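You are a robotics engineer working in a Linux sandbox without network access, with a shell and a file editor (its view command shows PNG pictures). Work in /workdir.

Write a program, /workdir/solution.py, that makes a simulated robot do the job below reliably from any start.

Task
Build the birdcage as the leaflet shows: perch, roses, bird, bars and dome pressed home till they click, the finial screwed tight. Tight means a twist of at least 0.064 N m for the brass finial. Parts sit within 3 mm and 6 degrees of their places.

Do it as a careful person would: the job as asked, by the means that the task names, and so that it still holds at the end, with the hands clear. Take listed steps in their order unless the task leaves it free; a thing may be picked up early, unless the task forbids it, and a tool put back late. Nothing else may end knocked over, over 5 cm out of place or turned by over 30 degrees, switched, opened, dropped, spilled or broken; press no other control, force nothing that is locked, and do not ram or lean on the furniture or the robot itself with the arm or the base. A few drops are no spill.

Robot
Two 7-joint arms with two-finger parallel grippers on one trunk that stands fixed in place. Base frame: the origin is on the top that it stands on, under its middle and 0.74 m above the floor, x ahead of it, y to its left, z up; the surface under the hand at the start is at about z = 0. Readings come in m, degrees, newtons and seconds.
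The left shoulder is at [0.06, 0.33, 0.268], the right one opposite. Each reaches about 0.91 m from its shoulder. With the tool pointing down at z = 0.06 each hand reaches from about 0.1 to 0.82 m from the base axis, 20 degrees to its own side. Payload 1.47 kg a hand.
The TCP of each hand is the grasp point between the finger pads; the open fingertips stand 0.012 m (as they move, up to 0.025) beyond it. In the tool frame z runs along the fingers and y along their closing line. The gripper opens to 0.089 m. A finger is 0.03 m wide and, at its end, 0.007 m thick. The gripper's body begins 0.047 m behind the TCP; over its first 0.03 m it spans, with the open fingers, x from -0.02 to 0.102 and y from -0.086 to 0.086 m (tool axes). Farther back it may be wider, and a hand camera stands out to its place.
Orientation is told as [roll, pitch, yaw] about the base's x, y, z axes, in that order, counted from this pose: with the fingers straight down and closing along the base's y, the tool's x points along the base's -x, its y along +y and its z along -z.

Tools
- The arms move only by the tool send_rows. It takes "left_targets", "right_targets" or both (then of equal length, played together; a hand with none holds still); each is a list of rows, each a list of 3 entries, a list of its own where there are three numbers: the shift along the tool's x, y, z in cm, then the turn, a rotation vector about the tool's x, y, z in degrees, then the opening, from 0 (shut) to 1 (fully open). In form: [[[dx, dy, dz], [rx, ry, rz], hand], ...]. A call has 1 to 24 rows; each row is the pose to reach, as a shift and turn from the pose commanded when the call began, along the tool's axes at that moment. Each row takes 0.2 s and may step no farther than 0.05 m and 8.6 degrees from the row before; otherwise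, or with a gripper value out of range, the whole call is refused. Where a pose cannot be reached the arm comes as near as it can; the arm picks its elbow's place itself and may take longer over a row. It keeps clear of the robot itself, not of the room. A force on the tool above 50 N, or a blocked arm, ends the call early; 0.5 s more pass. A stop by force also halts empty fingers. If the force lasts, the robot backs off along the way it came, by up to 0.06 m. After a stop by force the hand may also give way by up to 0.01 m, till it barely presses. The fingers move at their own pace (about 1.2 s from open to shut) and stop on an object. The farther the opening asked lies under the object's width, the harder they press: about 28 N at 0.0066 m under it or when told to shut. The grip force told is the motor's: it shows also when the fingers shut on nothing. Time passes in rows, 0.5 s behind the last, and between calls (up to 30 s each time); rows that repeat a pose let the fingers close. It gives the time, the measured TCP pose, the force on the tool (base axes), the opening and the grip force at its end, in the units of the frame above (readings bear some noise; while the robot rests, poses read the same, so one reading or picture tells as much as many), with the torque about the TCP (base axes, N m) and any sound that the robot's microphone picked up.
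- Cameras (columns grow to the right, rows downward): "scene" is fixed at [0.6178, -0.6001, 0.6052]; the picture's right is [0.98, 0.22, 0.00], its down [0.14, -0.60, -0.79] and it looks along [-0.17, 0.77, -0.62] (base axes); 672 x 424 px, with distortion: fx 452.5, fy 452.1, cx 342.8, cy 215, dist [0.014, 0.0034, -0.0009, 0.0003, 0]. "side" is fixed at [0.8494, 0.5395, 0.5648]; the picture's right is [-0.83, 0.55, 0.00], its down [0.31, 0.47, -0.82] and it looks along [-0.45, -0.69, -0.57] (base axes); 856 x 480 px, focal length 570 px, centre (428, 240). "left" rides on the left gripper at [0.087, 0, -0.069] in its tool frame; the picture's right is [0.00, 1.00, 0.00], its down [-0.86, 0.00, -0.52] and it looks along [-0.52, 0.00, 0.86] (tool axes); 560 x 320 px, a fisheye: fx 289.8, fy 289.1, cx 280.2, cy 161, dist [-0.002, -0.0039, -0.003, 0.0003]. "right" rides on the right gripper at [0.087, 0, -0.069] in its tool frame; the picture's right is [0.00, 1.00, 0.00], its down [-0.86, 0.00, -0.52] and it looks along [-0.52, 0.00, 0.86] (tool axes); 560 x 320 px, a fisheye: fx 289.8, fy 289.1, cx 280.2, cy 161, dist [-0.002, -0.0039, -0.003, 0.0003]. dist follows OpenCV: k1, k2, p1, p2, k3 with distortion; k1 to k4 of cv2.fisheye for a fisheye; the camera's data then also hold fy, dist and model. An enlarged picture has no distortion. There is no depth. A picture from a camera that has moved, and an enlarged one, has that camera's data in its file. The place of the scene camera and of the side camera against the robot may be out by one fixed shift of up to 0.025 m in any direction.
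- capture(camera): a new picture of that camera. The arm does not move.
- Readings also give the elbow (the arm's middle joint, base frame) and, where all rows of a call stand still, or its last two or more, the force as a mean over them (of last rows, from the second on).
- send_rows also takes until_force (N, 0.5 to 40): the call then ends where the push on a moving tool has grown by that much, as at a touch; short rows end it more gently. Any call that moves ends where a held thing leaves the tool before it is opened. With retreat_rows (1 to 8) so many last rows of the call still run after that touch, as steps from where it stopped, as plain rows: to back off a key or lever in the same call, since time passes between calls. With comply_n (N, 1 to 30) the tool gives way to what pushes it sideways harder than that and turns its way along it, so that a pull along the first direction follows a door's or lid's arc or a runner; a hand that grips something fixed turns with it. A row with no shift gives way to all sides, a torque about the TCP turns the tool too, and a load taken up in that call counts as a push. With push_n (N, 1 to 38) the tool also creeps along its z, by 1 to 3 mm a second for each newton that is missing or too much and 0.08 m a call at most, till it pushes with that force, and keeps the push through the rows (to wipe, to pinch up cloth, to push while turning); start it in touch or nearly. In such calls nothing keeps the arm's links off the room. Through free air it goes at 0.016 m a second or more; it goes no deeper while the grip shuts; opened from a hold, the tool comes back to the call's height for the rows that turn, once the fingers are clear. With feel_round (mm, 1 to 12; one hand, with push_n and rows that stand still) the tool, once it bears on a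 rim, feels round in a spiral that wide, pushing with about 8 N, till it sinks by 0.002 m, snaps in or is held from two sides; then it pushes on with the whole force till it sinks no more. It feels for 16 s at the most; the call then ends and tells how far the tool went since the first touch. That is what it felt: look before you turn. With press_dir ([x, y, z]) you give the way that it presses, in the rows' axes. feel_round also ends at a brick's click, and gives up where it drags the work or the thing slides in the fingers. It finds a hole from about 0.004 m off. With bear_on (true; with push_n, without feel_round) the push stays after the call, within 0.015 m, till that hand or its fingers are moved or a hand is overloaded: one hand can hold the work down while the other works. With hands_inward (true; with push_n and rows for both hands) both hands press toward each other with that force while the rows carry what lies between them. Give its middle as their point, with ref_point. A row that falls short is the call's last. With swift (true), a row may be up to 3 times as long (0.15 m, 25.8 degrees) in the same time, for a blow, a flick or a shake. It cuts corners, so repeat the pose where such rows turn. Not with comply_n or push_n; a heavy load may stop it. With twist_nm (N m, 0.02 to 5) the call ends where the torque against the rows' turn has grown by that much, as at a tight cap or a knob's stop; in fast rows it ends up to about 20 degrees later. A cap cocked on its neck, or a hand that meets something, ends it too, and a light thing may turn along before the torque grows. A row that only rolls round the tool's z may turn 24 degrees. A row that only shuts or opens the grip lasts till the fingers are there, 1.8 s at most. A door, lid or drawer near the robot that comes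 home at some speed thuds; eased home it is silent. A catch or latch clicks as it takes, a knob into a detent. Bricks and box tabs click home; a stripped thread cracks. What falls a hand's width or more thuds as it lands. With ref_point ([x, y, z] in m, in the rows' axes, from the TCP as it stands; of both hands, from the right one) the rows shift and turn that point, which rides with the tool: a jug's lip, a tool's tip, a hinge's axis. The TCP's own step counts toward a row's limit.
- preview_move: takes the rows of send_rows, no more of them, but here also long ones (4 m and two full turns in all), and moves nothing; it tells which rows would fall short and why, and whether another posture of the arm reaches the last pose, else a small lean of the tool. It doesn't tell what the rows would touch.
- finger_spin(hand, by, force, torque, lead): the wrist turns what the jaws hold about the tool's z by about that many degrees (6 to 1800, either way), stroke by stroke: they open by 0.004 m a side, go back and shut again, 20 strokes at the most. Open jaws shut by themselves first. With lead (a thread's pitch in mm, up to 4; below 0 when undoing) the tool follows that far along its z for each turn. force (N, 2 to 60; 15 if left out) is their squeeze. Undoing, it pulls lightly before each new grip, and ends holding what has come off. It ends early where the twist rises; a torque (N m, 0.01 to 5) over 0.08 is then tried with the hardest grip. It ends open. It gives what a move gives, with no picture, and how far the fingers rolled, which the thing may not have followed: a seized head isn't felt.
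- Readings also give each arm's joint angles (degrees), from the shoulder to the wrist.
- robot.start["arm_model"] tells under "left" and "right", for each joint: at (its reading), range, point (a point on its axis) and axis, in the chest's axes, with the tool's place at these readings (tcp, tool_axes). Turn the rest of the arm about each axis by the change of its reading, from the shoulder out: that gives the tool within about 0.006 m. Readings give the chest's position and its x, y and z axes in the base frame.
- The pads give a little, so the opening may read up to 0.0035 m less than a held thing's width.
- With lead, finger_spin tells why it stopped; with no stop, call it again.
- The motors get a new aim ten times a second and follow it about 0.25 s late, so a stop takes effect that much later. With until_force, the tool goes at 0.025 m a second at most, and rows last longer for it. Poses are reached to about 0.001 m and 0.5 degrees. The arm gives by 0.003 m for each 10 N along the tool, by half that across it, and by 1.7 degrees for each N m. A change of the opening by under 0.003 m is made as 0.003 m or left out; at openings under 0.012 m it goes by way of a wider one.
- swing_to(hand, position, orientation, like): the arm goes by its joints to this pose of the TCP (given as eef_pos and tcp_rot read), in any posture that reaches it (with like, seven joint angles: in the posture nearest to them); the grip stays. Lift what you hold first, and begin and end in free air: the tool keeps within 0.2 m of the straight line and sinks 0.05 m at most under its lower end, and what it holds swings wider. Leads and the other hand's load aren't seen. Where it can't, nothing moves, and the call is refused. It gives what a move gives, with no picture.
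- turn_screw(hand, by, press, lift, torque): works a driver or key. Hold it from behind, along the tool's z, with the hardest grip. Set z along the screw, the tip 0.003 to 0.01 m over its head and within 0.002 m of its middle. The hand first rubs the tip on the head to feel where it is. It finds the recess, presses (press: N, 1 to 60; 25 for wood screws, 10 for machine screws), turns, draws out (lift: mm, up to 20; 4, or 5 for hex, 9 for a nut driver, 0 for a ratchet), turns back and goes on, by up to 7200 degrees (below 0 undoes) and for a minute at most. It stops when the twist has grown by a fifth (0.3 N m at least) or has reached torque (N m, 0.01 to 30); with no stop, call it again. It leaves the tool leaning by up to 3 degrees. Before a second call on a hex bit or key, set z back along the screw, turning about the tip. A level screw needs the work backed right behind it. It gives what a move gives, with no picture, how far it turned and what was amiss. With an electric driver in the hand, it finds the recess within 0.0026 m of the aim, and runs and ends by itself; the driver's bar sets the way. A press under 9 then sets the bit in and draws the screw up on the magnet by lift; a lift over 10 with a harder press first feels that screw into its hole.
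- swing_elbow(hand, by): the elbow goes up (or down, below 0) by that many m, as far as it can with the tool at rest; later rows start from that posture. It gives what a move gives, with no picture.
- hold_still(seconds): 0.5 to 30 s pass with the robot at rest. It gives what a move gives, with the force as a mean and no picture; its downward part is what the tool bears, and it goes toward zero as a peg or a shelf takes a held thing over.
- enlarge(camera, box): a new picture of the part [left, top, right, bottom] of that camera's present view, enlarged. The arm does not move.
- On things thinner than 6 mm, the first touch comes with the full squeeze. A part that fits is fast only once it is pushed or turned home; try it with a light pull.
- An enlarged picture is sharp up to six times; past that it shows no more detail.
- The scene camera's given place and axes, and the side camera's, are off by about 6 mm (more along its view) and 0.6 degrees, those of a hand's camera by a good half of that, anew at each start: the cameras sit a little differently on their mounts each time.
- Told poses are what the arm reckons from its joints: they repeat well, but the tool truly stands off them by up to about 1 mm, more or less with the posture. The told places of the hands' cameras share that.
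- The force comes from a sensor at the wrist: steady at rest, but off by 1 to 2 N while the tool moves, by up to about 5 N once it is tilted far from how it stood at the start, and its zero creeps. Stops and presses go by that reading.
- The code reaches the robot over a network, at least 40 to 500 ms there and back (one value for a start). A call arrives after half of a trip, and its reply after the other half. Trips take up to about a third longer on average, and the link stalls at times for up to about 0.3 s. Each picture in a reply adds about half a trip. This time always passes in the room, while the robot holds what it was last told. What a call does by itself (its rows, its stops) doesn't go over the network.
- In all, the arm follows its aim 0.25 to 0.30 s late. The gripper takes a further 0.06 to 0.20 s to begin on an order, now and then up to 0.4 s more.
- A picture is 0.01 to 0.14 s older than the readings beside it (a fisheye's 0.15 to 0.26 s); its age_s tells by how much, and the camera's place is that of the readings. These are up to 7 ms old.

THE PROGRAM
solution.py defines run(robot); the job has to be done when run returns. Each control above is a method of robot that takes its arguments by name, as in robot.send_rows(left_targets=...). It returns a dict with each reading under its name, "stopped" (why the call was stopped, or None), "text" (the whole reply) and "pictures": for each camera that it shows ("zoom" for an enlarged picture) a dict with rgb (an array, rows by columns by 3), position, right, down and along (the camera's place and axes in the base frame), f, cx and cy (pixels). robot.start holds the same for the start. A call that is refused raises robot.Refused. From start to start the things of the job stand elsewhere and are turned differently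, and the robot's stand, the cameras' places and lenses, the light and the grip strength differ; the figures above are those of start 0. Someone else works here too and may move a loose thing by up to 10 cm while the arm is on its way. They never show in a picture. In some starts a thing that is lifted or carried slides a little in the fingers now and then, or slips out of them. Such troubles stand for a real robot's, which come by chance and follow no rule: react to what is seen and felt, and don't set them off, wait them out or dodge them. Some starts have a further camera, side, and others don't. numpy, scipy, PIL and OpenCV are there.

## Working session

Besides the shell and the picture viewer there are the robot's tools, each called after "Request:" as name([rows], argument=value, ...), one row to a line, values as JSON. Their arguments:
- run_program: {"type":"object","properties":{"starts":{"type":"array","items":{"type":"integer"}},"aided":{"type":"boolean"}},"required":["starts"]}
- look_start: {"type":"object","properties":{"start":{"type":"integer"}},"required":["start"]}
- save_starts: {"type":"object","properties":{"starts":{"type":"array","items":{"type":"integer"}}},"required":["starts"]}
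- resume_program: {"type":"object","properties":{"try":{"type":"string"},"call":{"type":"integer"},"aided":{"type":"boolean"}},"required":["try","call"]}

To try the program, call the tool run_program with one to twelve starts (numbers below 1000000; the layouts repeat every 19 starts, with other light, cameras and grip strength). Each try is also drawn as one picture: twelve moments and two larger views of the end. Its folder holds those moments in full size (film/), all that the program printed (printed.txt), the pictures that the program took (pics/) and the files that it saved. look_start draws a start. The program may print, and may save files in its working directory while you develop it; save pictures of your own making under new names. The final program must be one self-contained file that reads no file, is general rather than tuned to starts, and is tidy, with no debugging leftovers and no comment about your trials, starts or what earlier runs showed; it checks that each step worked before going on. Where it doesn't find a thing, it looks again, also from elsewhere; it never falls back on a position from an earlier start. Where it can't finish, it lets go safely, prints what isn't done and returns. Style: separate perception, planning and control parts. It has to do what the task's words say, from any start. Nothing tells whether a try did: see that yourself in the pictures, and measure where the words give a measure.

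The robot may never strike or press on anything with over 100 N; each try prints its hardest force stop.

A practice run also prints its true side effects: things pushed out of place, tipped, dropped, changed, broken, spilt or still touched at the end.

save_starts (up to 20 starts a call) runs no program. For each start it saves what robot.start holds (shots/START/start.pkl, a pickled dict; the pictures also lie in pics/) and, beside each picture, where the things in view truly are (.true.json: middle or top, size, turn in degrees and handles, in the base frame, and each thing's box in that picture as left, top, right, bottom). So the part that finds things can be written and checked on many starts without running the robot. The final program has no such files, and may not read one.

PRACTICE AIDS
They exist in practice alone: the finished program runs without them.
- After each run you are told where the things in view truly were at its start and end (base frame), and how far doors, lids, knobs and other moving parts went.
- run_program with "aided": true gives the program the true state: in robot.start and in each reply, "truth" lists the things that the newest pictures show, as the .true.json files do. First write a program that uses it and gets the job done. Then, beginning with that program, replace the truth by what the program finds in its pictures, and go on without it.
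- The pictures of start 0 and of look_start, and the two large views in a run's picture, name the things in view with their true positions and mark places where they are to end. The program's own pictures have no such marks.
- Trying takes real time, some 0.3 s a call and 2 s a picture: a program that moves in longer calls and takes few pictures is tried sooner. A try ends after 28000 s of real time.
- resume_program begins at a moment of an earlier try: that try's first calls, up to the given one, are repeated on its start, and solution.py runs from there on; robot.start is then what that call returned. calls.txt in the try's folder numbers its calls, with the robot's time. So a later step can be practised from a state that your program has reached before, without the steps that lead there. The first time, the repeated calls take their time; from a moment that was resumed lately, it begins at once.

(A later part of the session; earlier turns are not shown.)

View /workdir/v/side_grid.png

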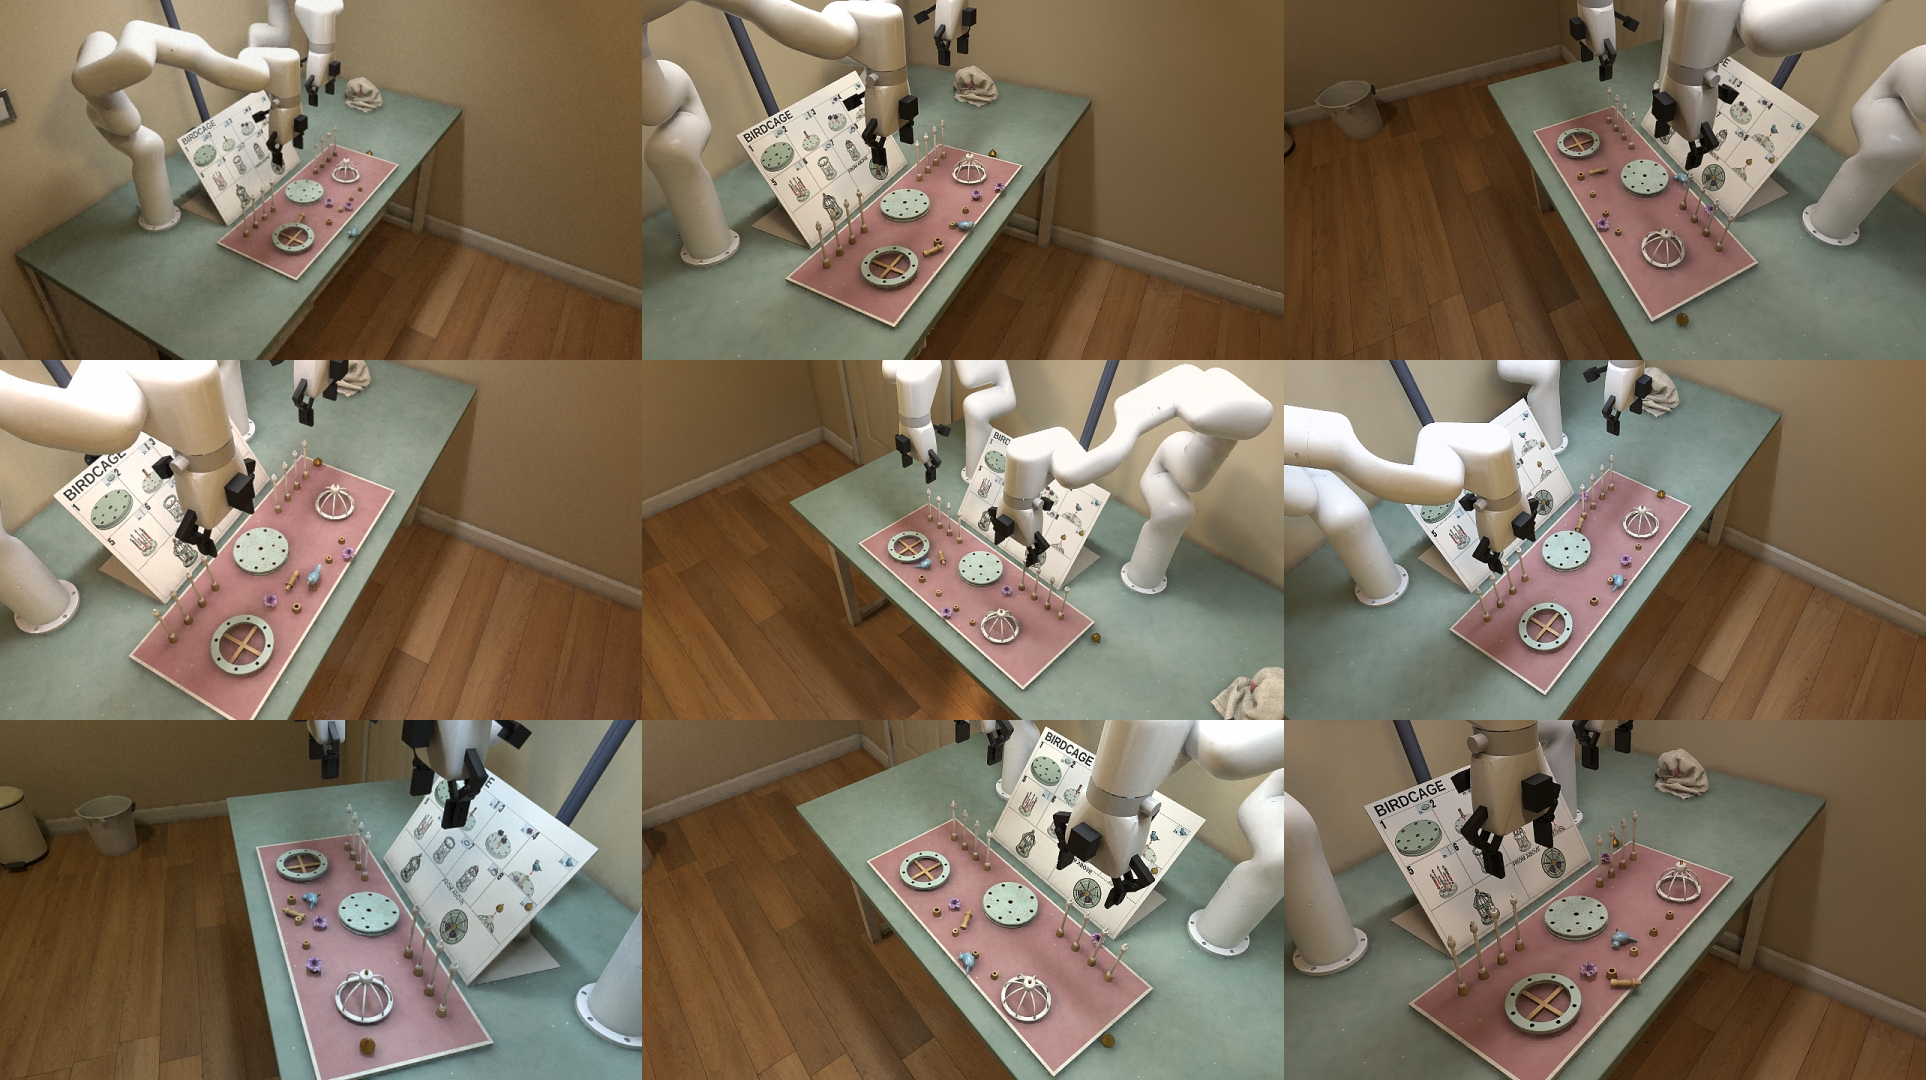

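View /workdir/v/scene_grid.png

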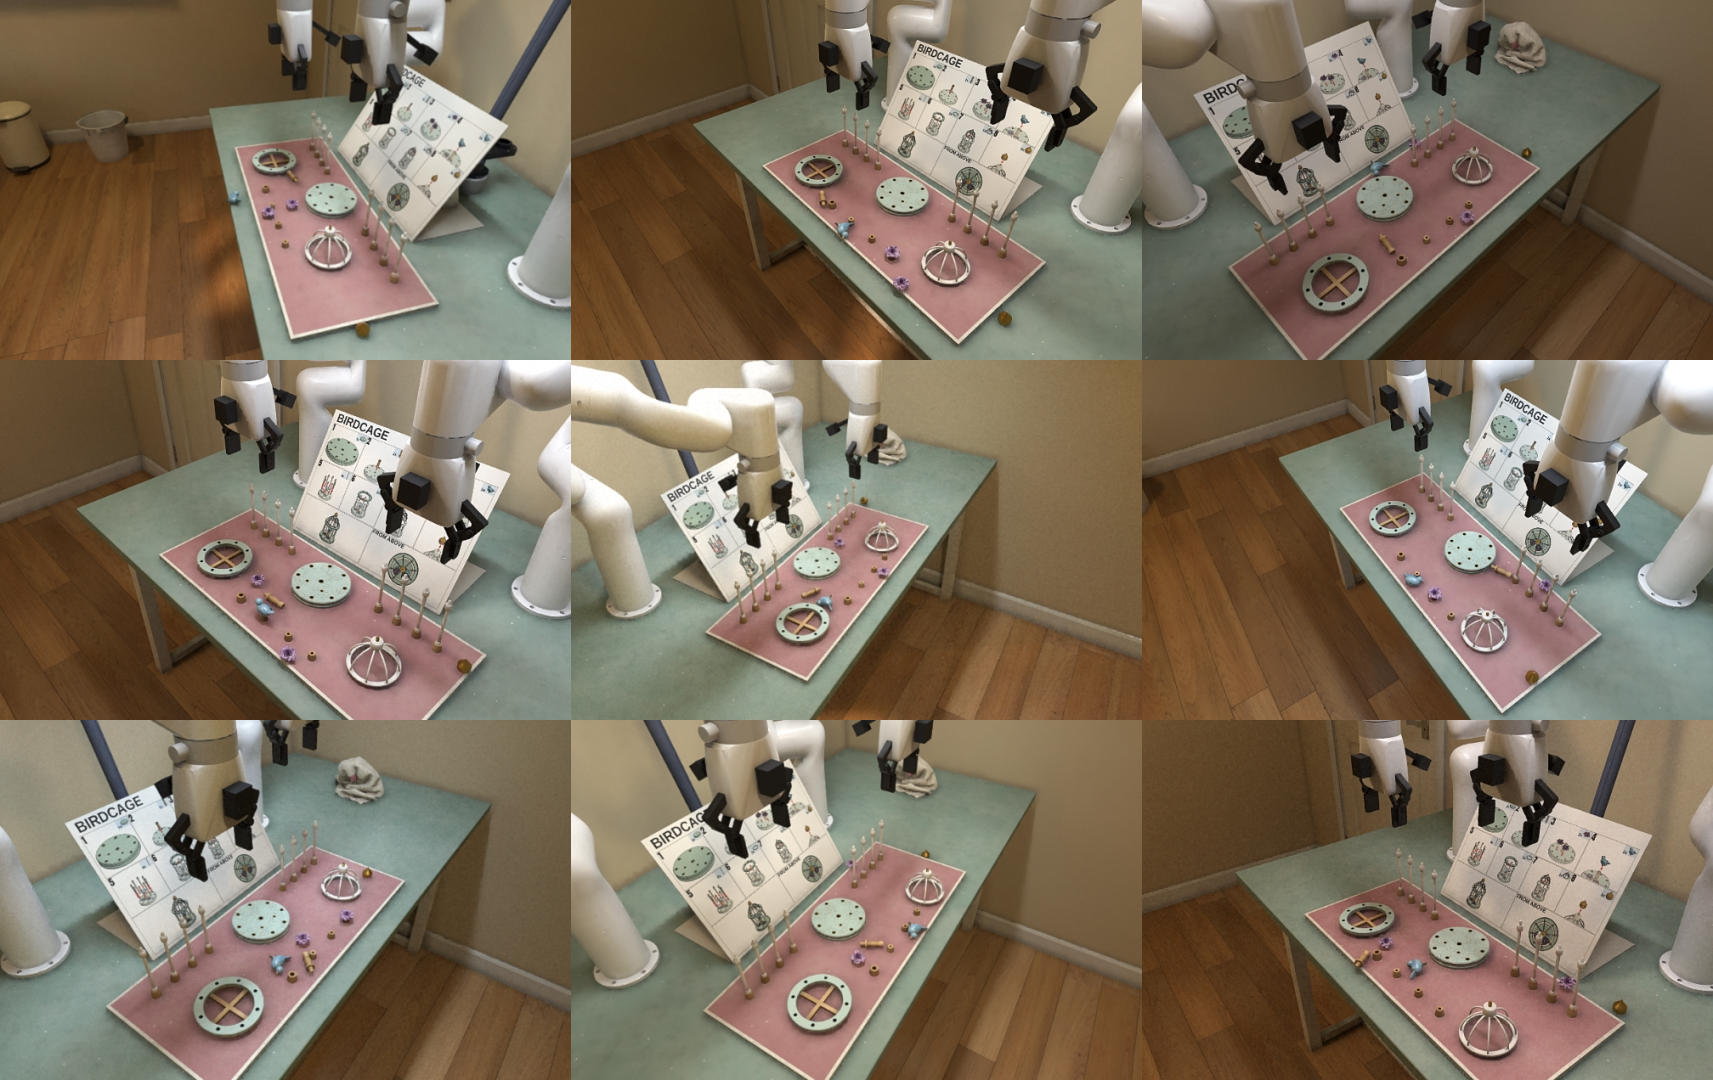

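```bash
cd /workdir; cat > solution.py <<'E'
import numpy as np, cv2, pickle, time
def save(r,name):
    for c,p in r['pictures'].items():
        cv2.imwrite(f'{name}_{c}.png',p['rgb'][:,:,::-1])
        print(name,c,{a:(b.shape if a=='rgb' else b) for a,b in p.items()})
def run(robot):
    print([a for a in dir(robot) if not a.startswith('_')])
    r=robot.send_rows(left_targets=[[[0,2*i,-1.0*i],[0,0,0],1] for i in range(1,13)],right_targets=[[[0,-2*i,-1.0*i],[0,0,0],1] for i in range(1,13)])
    print(r['text']); print(r.keys()); save(r,'a')
    r=robot.enlarge(camera='side',box=[470,30,780,330]); save(r,'leaf'); print(r['text'])
    for i,b in enumerate([[500,60,620,160],[590,80,710,180],[650,100,770,200],[480,110,600,210],[540,130,660,230],[600,160,720,260],[540,190,660,290]]):
        save(robot.enlarge(camera='side',box=b),f'leaf{i}')
    for i,b in enumerate([[345,240,465,335],[480,310,600,450],[320,180,460,260],[430,220,600,330],[540,220,680,380]]):
        save(robot.enlarge(camera='side',box=b),f'part{i}')
    for i,b in enumerate([[330,230,420,305],[250,295,355,390],[320,150,410,215],[180,230,300,370]]):
        save(robot.enlarge(camera='scene',box=b),f'sc{i}')
E
```

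```text
(no output)
```

Request:
run_program(starts=[0], aided=true)

```text
start 0: the program ran to its end; ended at 7 s after 18 calls; force stops 0; side effects: none; picture: runs/002_start0/film.png
truly, at the start (base frame, m): green cage ring middle [0.475, -0.205, 0.024], turned 90.0 degrees; turned perch middle [0.535, -0.073, 0.019], turned 60.0 degrees; china bluebird middle [0.547, 0.015, 0.021], turned 158.0 degrees; mauve paper rose middle [0.404, -0.096, 0.022], turned -78.0 degrees; mauve paper rose middle [0.299, 0.14, 0.022], turned 21.0 degrees; cage bar middle [0.345, -0.125, 0.076], turned 90.0 degrees; cage bar middle [0.345, -0.17, 0.076], turned 90.0 degrees; cage bar middle [0.345, -0.215, 0.076], turned 90.0 degrees; cage bar middle [0.345, -0.26, 0.076], turned 90.0 degrees; cage bar middle [0.345, 0.125, 0.076], turned 90.0 degrees; cage bar middle [0.345, 0.17, 0.076], turned 90.0 degrees; cage bar middle [0.345, 0.215, 0.076], turned 90.0 degrees; cage bar middle [0.345, 0.26, 0.076], turned 90.0 degrees; wire dome middle [0.46, 0.205, 0.05], turned 90.0 degrees; brass finial middle [0.546, 0.258, 0.025], turned 126.0 degrees; green cage plinth middle [0.38, 0.0, 0.02], turned 90.0 degrees
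truly, at the end (base frame, m): green cage ring middle [0.475, -0.205, 0.024], turned 90.0 degrees; turned perch middle [0.535, -0.073, 0.019], turned 60.0 degrees; china bluebird middle [0.547, 0.015, 0.021], turned 158.0 degrees; mauve paper rose middle [0.404, -0.096, 0.022], turned -78.0 degrees; mauve paper rose middle [0.299, 0.14, 0.022], turned 21.0 degrees; cage bar middle [0.345, -0.125, 0.076], turned 90.0 degrees; cage bar middle [0.345, -0.17, 0.076], turned 90.0 degrees; cage bar middle [0.345, -0.215, 0.076], turned 90.0 degrees; cage bar middle [0.345, -0.26, 0.076], turned 90.0 degrees; cage bar middle [0.345, 0.125, 0.076], turned 90.0 degrees; cage bar middle [0.345, 0.17, 0.076], turned 90.0 degrees; cage bar middle [0.345, 0.215, 0.076], turned 90.0 degrees; cage bar middle [0.345, 0.26, 0.076], turned 90.0 degrees; wire dome middle [0.46, 0.205, 0.05], turned 90.0 degrees; brass finial middle [0.546, 0.258, 0.025], turned 126.0 degrees
, -0.6855, -0.5696]), 'f': 2734.7, 'cx': -397.6, 'cy': 240.0, 'age_s': 0.038, 'rgb': (480, 856, 3)}
part0 zoom {'position': array([0.8494, 0.5395, 0.5648]), 'right': array([-0.834 ,  0.5518,  0.    ]), 'down': array([ 0.3143,  0.475 , -0.8219]), 'along': array([-0.4535, -0.6855, -0.5696]), 'f': 2878.6, 'cx': 544.2, 'cy': -0.0, 'age_s': 0.024, 'rgb': (480, 856, 3)}
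part1 zoom {'position': array([0.8494, 0.5395, 0.5648]), 'right': array([-0.834 ,  0.5518,  0.    ]), 'down': array([ 0.3143,  0.475 , -0.8219]), 'along': array([-0.4535, -0.6855, -0.5696]), 'f': 1953.4, 'cx': 44.0, 'cy': -240.0, 'age_s': 0.03, 'rgb': (480, 856, 3)}
part2 zoom {'position': array([0.8494, 0.5395, 0.5648]), 'right': array([-0.834 ,  0.5518,  0.    ]), 'down': array([ 0.3143,  0.475 , -0.8219]), 'along': array([-0.4535, -0.6855, -0.5696]), 'f': 3418.4, 'cx': 656.0, 'cy': 360.0, 'age_s': 0.047, 'rgb': (480, 856, 3)}
part3 zoom {'position': array([0.8494, 0.5395, 0.5648]), 'right': array([-0.834 ,  0.5518,  0.    ]), 'down': array([ 0.3143,  0.475 , -0.8219]), 'along': array([-0.4535, -0.6855, -0.5696]), 'f': 2486.1, 'cx': 48.4, 'cy': 87.3, 'age_s': 0.043, 'rgb': (480, 856, 3)}
part4 zoom {'position': array([0.8494, 0.5395, 0.5648]), 'right': array([-0.834 ,  0.5518,  0.    ]), 'down': array([ 0.3143,  0.475 , -0.8219]), 'along': array([-0.4535, -0.6855, -0.5696]), 'f': 1709.2, 'cx': -118.0, 'cy': 60.0, 'age_s': 0.039, 'rgb': (480, 856, 3)}
sc0 zoom {'position': array([ 0.6178, -0.6001,  0.6052]), 'right': array([0.9752, 0.2212, 0.    ]), 'down': array([ 0.1368, -0.6029, -0.786 ]), 'along': array([-0.1739,  0.7665, -0.6182]), 'f': 2547.5, 'cx': 154.9, 'cy': -84.7, 'age_s': 0.054, 'rgb': (422, 672, 3)}
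sc1 zoom {'position': array([ 0.6178, -0.6001,  0.6052]), 'right': array([0.9752, 0.2212, 0.    ]), 'down': array([ 0.1368, -0.6029, -0.786 ]), 'along': array([-0.1739,  0.7665, -0.6182]), 'f': 2014.3, 'cx': 515.3, 'cy': -356.3, 'age_s': 0.04, 'rgb': (422, 672, 3)}
sc2 zoom {'position': array([ 0.6178, -0.6001,  0.6052]), 'right': array([0.9752, 0.2212, 0.    ]), 'down': array([ 0.1368, -0.6029, -0.786 ]), 'along': array([-0.1739,  0.7665, -0.6182]), 'f': 2941.6, 'cx': 191.7, 'cy': 422.3, 'age_s': 0.036, 'rgb': (422, 672, 3)}
sc3 zoom {'position': array([ 0.6178, -0.6001,  0.6052]), 'right': array([0.9752, 0.2212, 0.    ]), 'down': array([ 0.1368, -0.6029, -0.786 ]), 'along': array([-0.1739,  0.7665, -0.6182]), 'f': 1366.0, 'cx': 645.8, 'cy': -45.5, 'age_s': 0.043, 'rgb': (422, 672, 3)}
```

```bash
cd /workdir; ls -R runs/002_start0 | head -100; head -c 4000 runs/002_start0/printed.txt; cat runs/002_start0/calls.txt
```

```text
runs/002_start0:
calls.txt
film
film.png
leaf0_zoom.png
leaf1_zoom.png
leaf2_zoom.png
leaf3_zoom.png
leaf4_zoom.png
leaf5_zoom.png
leaf6_zoom.png
leaf_zoom.png
part0_zoom.png
part1_zoom.png
part2_zoom.png
part3_zoom.png
part4_zoom.png
pics
printed.txt
sc0_zoom.png
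sc1_zoom.png
sc2_zoom.png
sc3_zoom.png
solution.py

runs/002_start0/film:
00_0s.png
01_0s.png
02_0s.png
03_5s.png
04_5s.png
05_5s.png
06_5s.png
07_5s.png
08_5s.png
09_7s.png
10_7s.png
11_7s.png

runs/002_start0/pics:
000_left.json
000_left.png
000_right.json
000_right.png
000_scene.json
000_scene.png
000_side.json
000_side.png
002_zoom.json
002_zoom.png
003_zoom.json
003_zoom.png
004_zoom.json
004_zoom.png
005_zoom.json
005_zoom.png
006_zoom.json
006_zoom.png
007_zoom.json
007_zoom.png
008_zoom.json
008_zoom.png
009_zoom.json
009_zoom.png
010_zoom.json
010_zoom.png
012_zoom.json
012_zoom.png
013_zoom.json
013_zoom.png
014_zoom.json
014_zoom.png
015_zoom.json
015_zoom.png
016_zoom.json
016_zoom.png
017_zoom.json
017_zoom.png
018_zoom.json
018_zoom.png
019_zoom.json
019_zoom.png
['Refused', 'start']
time_s: 3.0
left_eef_pos: [0.356, 0.4025, 0.4754]
left_tcp_rot: [-0.1, 0.0, 0.0]
left_ft_force: [-0.1, -0.2, -0.1]
left_ft_torque: [0.05, -0.03, -0.01]
left_grip_width: 0.0888
left_gripper_force: 0.1
left_joint angles: [54.1, -38.7, -35.7, 98.4, -23.2, 112.8, -164.7]
left_elbow: [-0.0029, 0.469, 0.5231]
right_eef_pos: [0.3654, -0.3816, 0.4459]
right_tcp_rot: [0.1, 0.0, 0.0]
right_ft_force: [-0.1, 0.3, -0.1]
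right_ft_torque: [-0.05, -0.02, 0.0]
right_grip_width: 0.0888
right_gripper_force: 0.0
right_joint angles: [52.4, -39.0, -34.8, 105.2, -21.9, 107.1, -162.8]
right_elbow: [-0.0082, -0.4679, 0.523]
left joints allow a turn about the tool's z of: [60.0, -360.0]
right joints allow a turn about the tool's z of: [360.0, -70.0]
chest position: [-0.0001, -0.0001, 0.268]
chest axes: [[1.0, 0.0, 0.0], [0.0, 1.0, 0.0], [0.0, 0.0, 1.0]]
dict_keys(['stopped', 'text', 'time_s', 'left_eef_pos', 'left_tcp_rot', 'left_ft_force', 'left_ft_torque', 'left_grip_width', 'left_gripper_force', 'left_joint angles', 'left_elbow', 'right_eef_pos', 'right_tcp_rot', 'right_ft_force', 'right_ft_torque', 'right_grip_width', 'right_gripper_force', 'right_joint angles', 'right_elbow', "left joints allow a turn about the tool's z of", "right joints allow a turn about the tool's z of", 'chest position', 'chest axes', 'truth', 'pictures'])
leaf zoom {'position': array([0.8494, 0.5395, 0.5648]), 'right': array([-0.834 ,  0.5518,  0.    ]), 'down': array([ 0.3143,  0.475 , -0.8219]), 'along': array([-0.4535, -0.6855, -0.5696]), 'f': 911.6, 'cx': 171.2, 'cy': 336.0, 'age_s': 0.033, 'rgb': (480, 856, 3)}
1.60 times; it has an f, cx and cy of its own
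leaf0 zoom {'position': array([0.8494, 0.5395, 0.5648]), 'right': array([-0.834 ,  0.5518,  0.    ]), 'down': array([ 0.3143,  0.475 , -0.8219]), 'along': array([-0.4535, -0.6855, -0.5696]), 'f': 2734.7, 'cx': -205.6, 'cy': 864.0, 'age_s': 0.04, 'rgb': (480, 856, 3)}
leaf1 zoom {'position': array([0.8494, 0.5395, 0.5648]), 'right': array([-0.834 ,  0.5518,  0.    ]), 'down': array([ 0.3143,  0.475 , -0.8219]), 'along': array([-0.4535, -0.6855, -0.5696]), 'f': 2734.7, 'cx': -637.6, 'cy': 768.0, 'age_s': 0.036, 'rgb': (480, 856, 3)}
leaf2 zoom {'position': array([0.8494, 0.5395, 0.5648]), 'right': array([-0.834 ,  0.5518,  0.    ]), 'down': array([ 0.3143,  0.475 , -0.8219]), 'along': array([-0.4535, -0.6855, -0.5696]), 'f': 2734.7, 'cx': -925.6, 'cy': 672.0, 'age_s': 0.042, 'rgb': (480, 856, 3)}
leaf3 zoom {'position': array([0.8494, 0.5395, 0.5648]), 'right': array([-0.834 ,  0.5518,  0.    ]), 'down': array([ 0.3143,  0.475 , -0.8219]), 'along': array([-0.4535, -0.6855, -0.5696]), 'f': 2734.7, 'cx': -109.6, 'cy': 624.0, 'age_s': 0.049, 'rgb': (480, 856, 3)}
leaf4 zoom {'position': array([0.8494, 0.5395, 0.5648]), 'right': array([-0.834 ,  0.5518,  0.    ]), 'down': array([ 0.3143,  0.475 , -0.8219]), 'along': array([-0.4535, -0.6855, -0.5696]), 'f': 2734.7, 'cx': -397.6, 'cy': 528.0, 'age_s': 0.025, 'rgb': (480, 856, 3)}
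leaf5 zoom {'position': array([0.8494, 0.5395, 0.5648]), 'right': array([-0.834 ,  0.5518,  0.    ]), 'down': array([ 0.3143,  0.475 , -0.8219]), 'along': array([-0.4535, -0.6855, -0.5696]), 'f': 2734.7, 'cx': -685.6, 'cy': 384.0, 'age_s': 0.021, 'rgb': (480, 856, 3)}
leaf6 zoom {'position': array([0.8494, 0.5395, 0.5648]), 'right': array([-0.834 ,  0.5518,  0.    ]), 'down': array([ 0.3143,  0.475 , -0.8219]), 'along': array([-0.4535, -0.6855, -0.5696]), 'f': 2734.7, 'cx': -397.6, 'cy': 240.0, 'age_s': 0.038, 'rgb': (480, 856, 3)}
part0 zoom {'position': array([0.8494, 0.5395, 0.5648]), 'right': array([-0.834 ,  0.5518,  0.    ]), 'down': array([ 0.3143,  0.475 , -0.8219]), 'along': array([-0.4535, -0.6855, -0.5696]), 'f': 2878.6, 'cx': 544.2, 'cy': -0.0, 'age_s': 0.024, 'rgb': (480, 856, 3)}
part1 zoom {'position': array([0.8494, 0.5395, 0.5648]), 'right': array([-0.834 ,  0.5518,  0.    ]), 'down': array([ 0.3143,  0.475 , -0.8219]), 'along': array([-0.4535, -0.6855, -0.5696])1 3.0 s send_rows
2 3.2 s enlarge
3 3.4 s enlarge
4 3.6 s enlarge
5 3.9 s enlarge
6 4.1 s enlarge
7 4.3 s enlarge
8 4.6 s enlarge
9 4.8 s enlarge
10 5.0 s enlarge
11 5.3 s enlarge
12 5.5 s enlarge
13 5.8 s enlarge
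14 6.0 s enlarge
15 6.2 s enlarge
16 6.5 s enlarge
17 6.7 s enlarge
18 6.9 s enlarge
```

View /workdir/runs/002_start0/leaf_zoom.png

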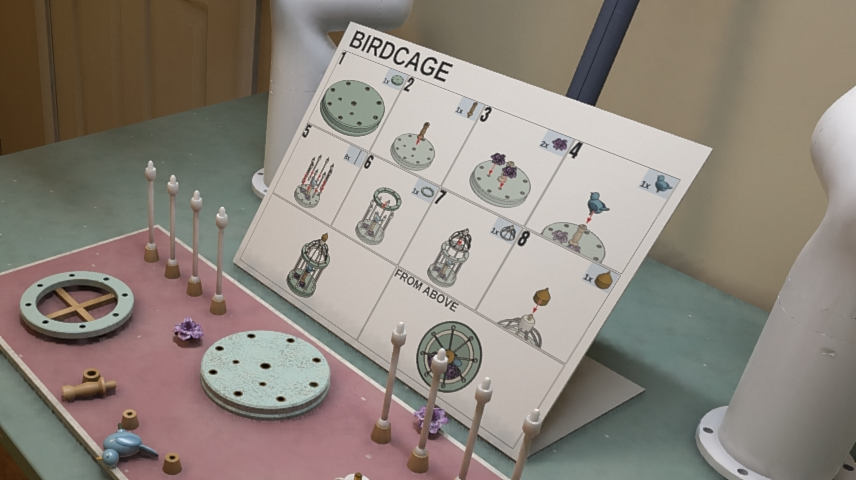

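```bash
cd /workdir; cat > grid.py <<'E'
import cv2,numpy as np,sys
def grid(files,out,cols=2,w=None,label=True):
    ims=[cv2.imread(f) if isinstance(f,str) else f for f in files]
    w=w or ims[0].shape[1]
    h=max(int(round(i.shape[0]*w/i.shape[1])) for i in ims)
    o=[]
    for f,i in zip(files,ims):
        i=cv2.resize(i,(w,int(round(i.shape[0]*w/i.shape[1]))),interpolation=cv2.INTER_AREA if w<i.shape[1] else cv2.INTER_CUBIC)
        c=np.zeros((h,w,3),np.uint8); c[:i.shape[0]]=i
        if label and isinstance(f,str): cv2.putText(c,f.split('/')[-1][:-4],(3,14),0,0.45,(0,255,255),1)
        o.append(c)
    while len(o)%cols: o.append(np.zeros_like(o[0]))
    cv2.imwrite(out,np.vstack([np.hstack(o[i:i+cols]) for i in range(0,len(o),cols)]))
if __name__=='__main__':
    grid(sys.argv[4:],sys.argv[1],int(sys.argv[2]),int(sys.argv[3]))
E
R=runs/002_start0; python3 grid.py v/a.png 2 856 $R/leaf[1-6]_zoom.png; python3 grid.py v/b.png 2 856 $R/part[0-4]_zoom.png $R/sc0_zoom.png
```

```text
(no output)
```

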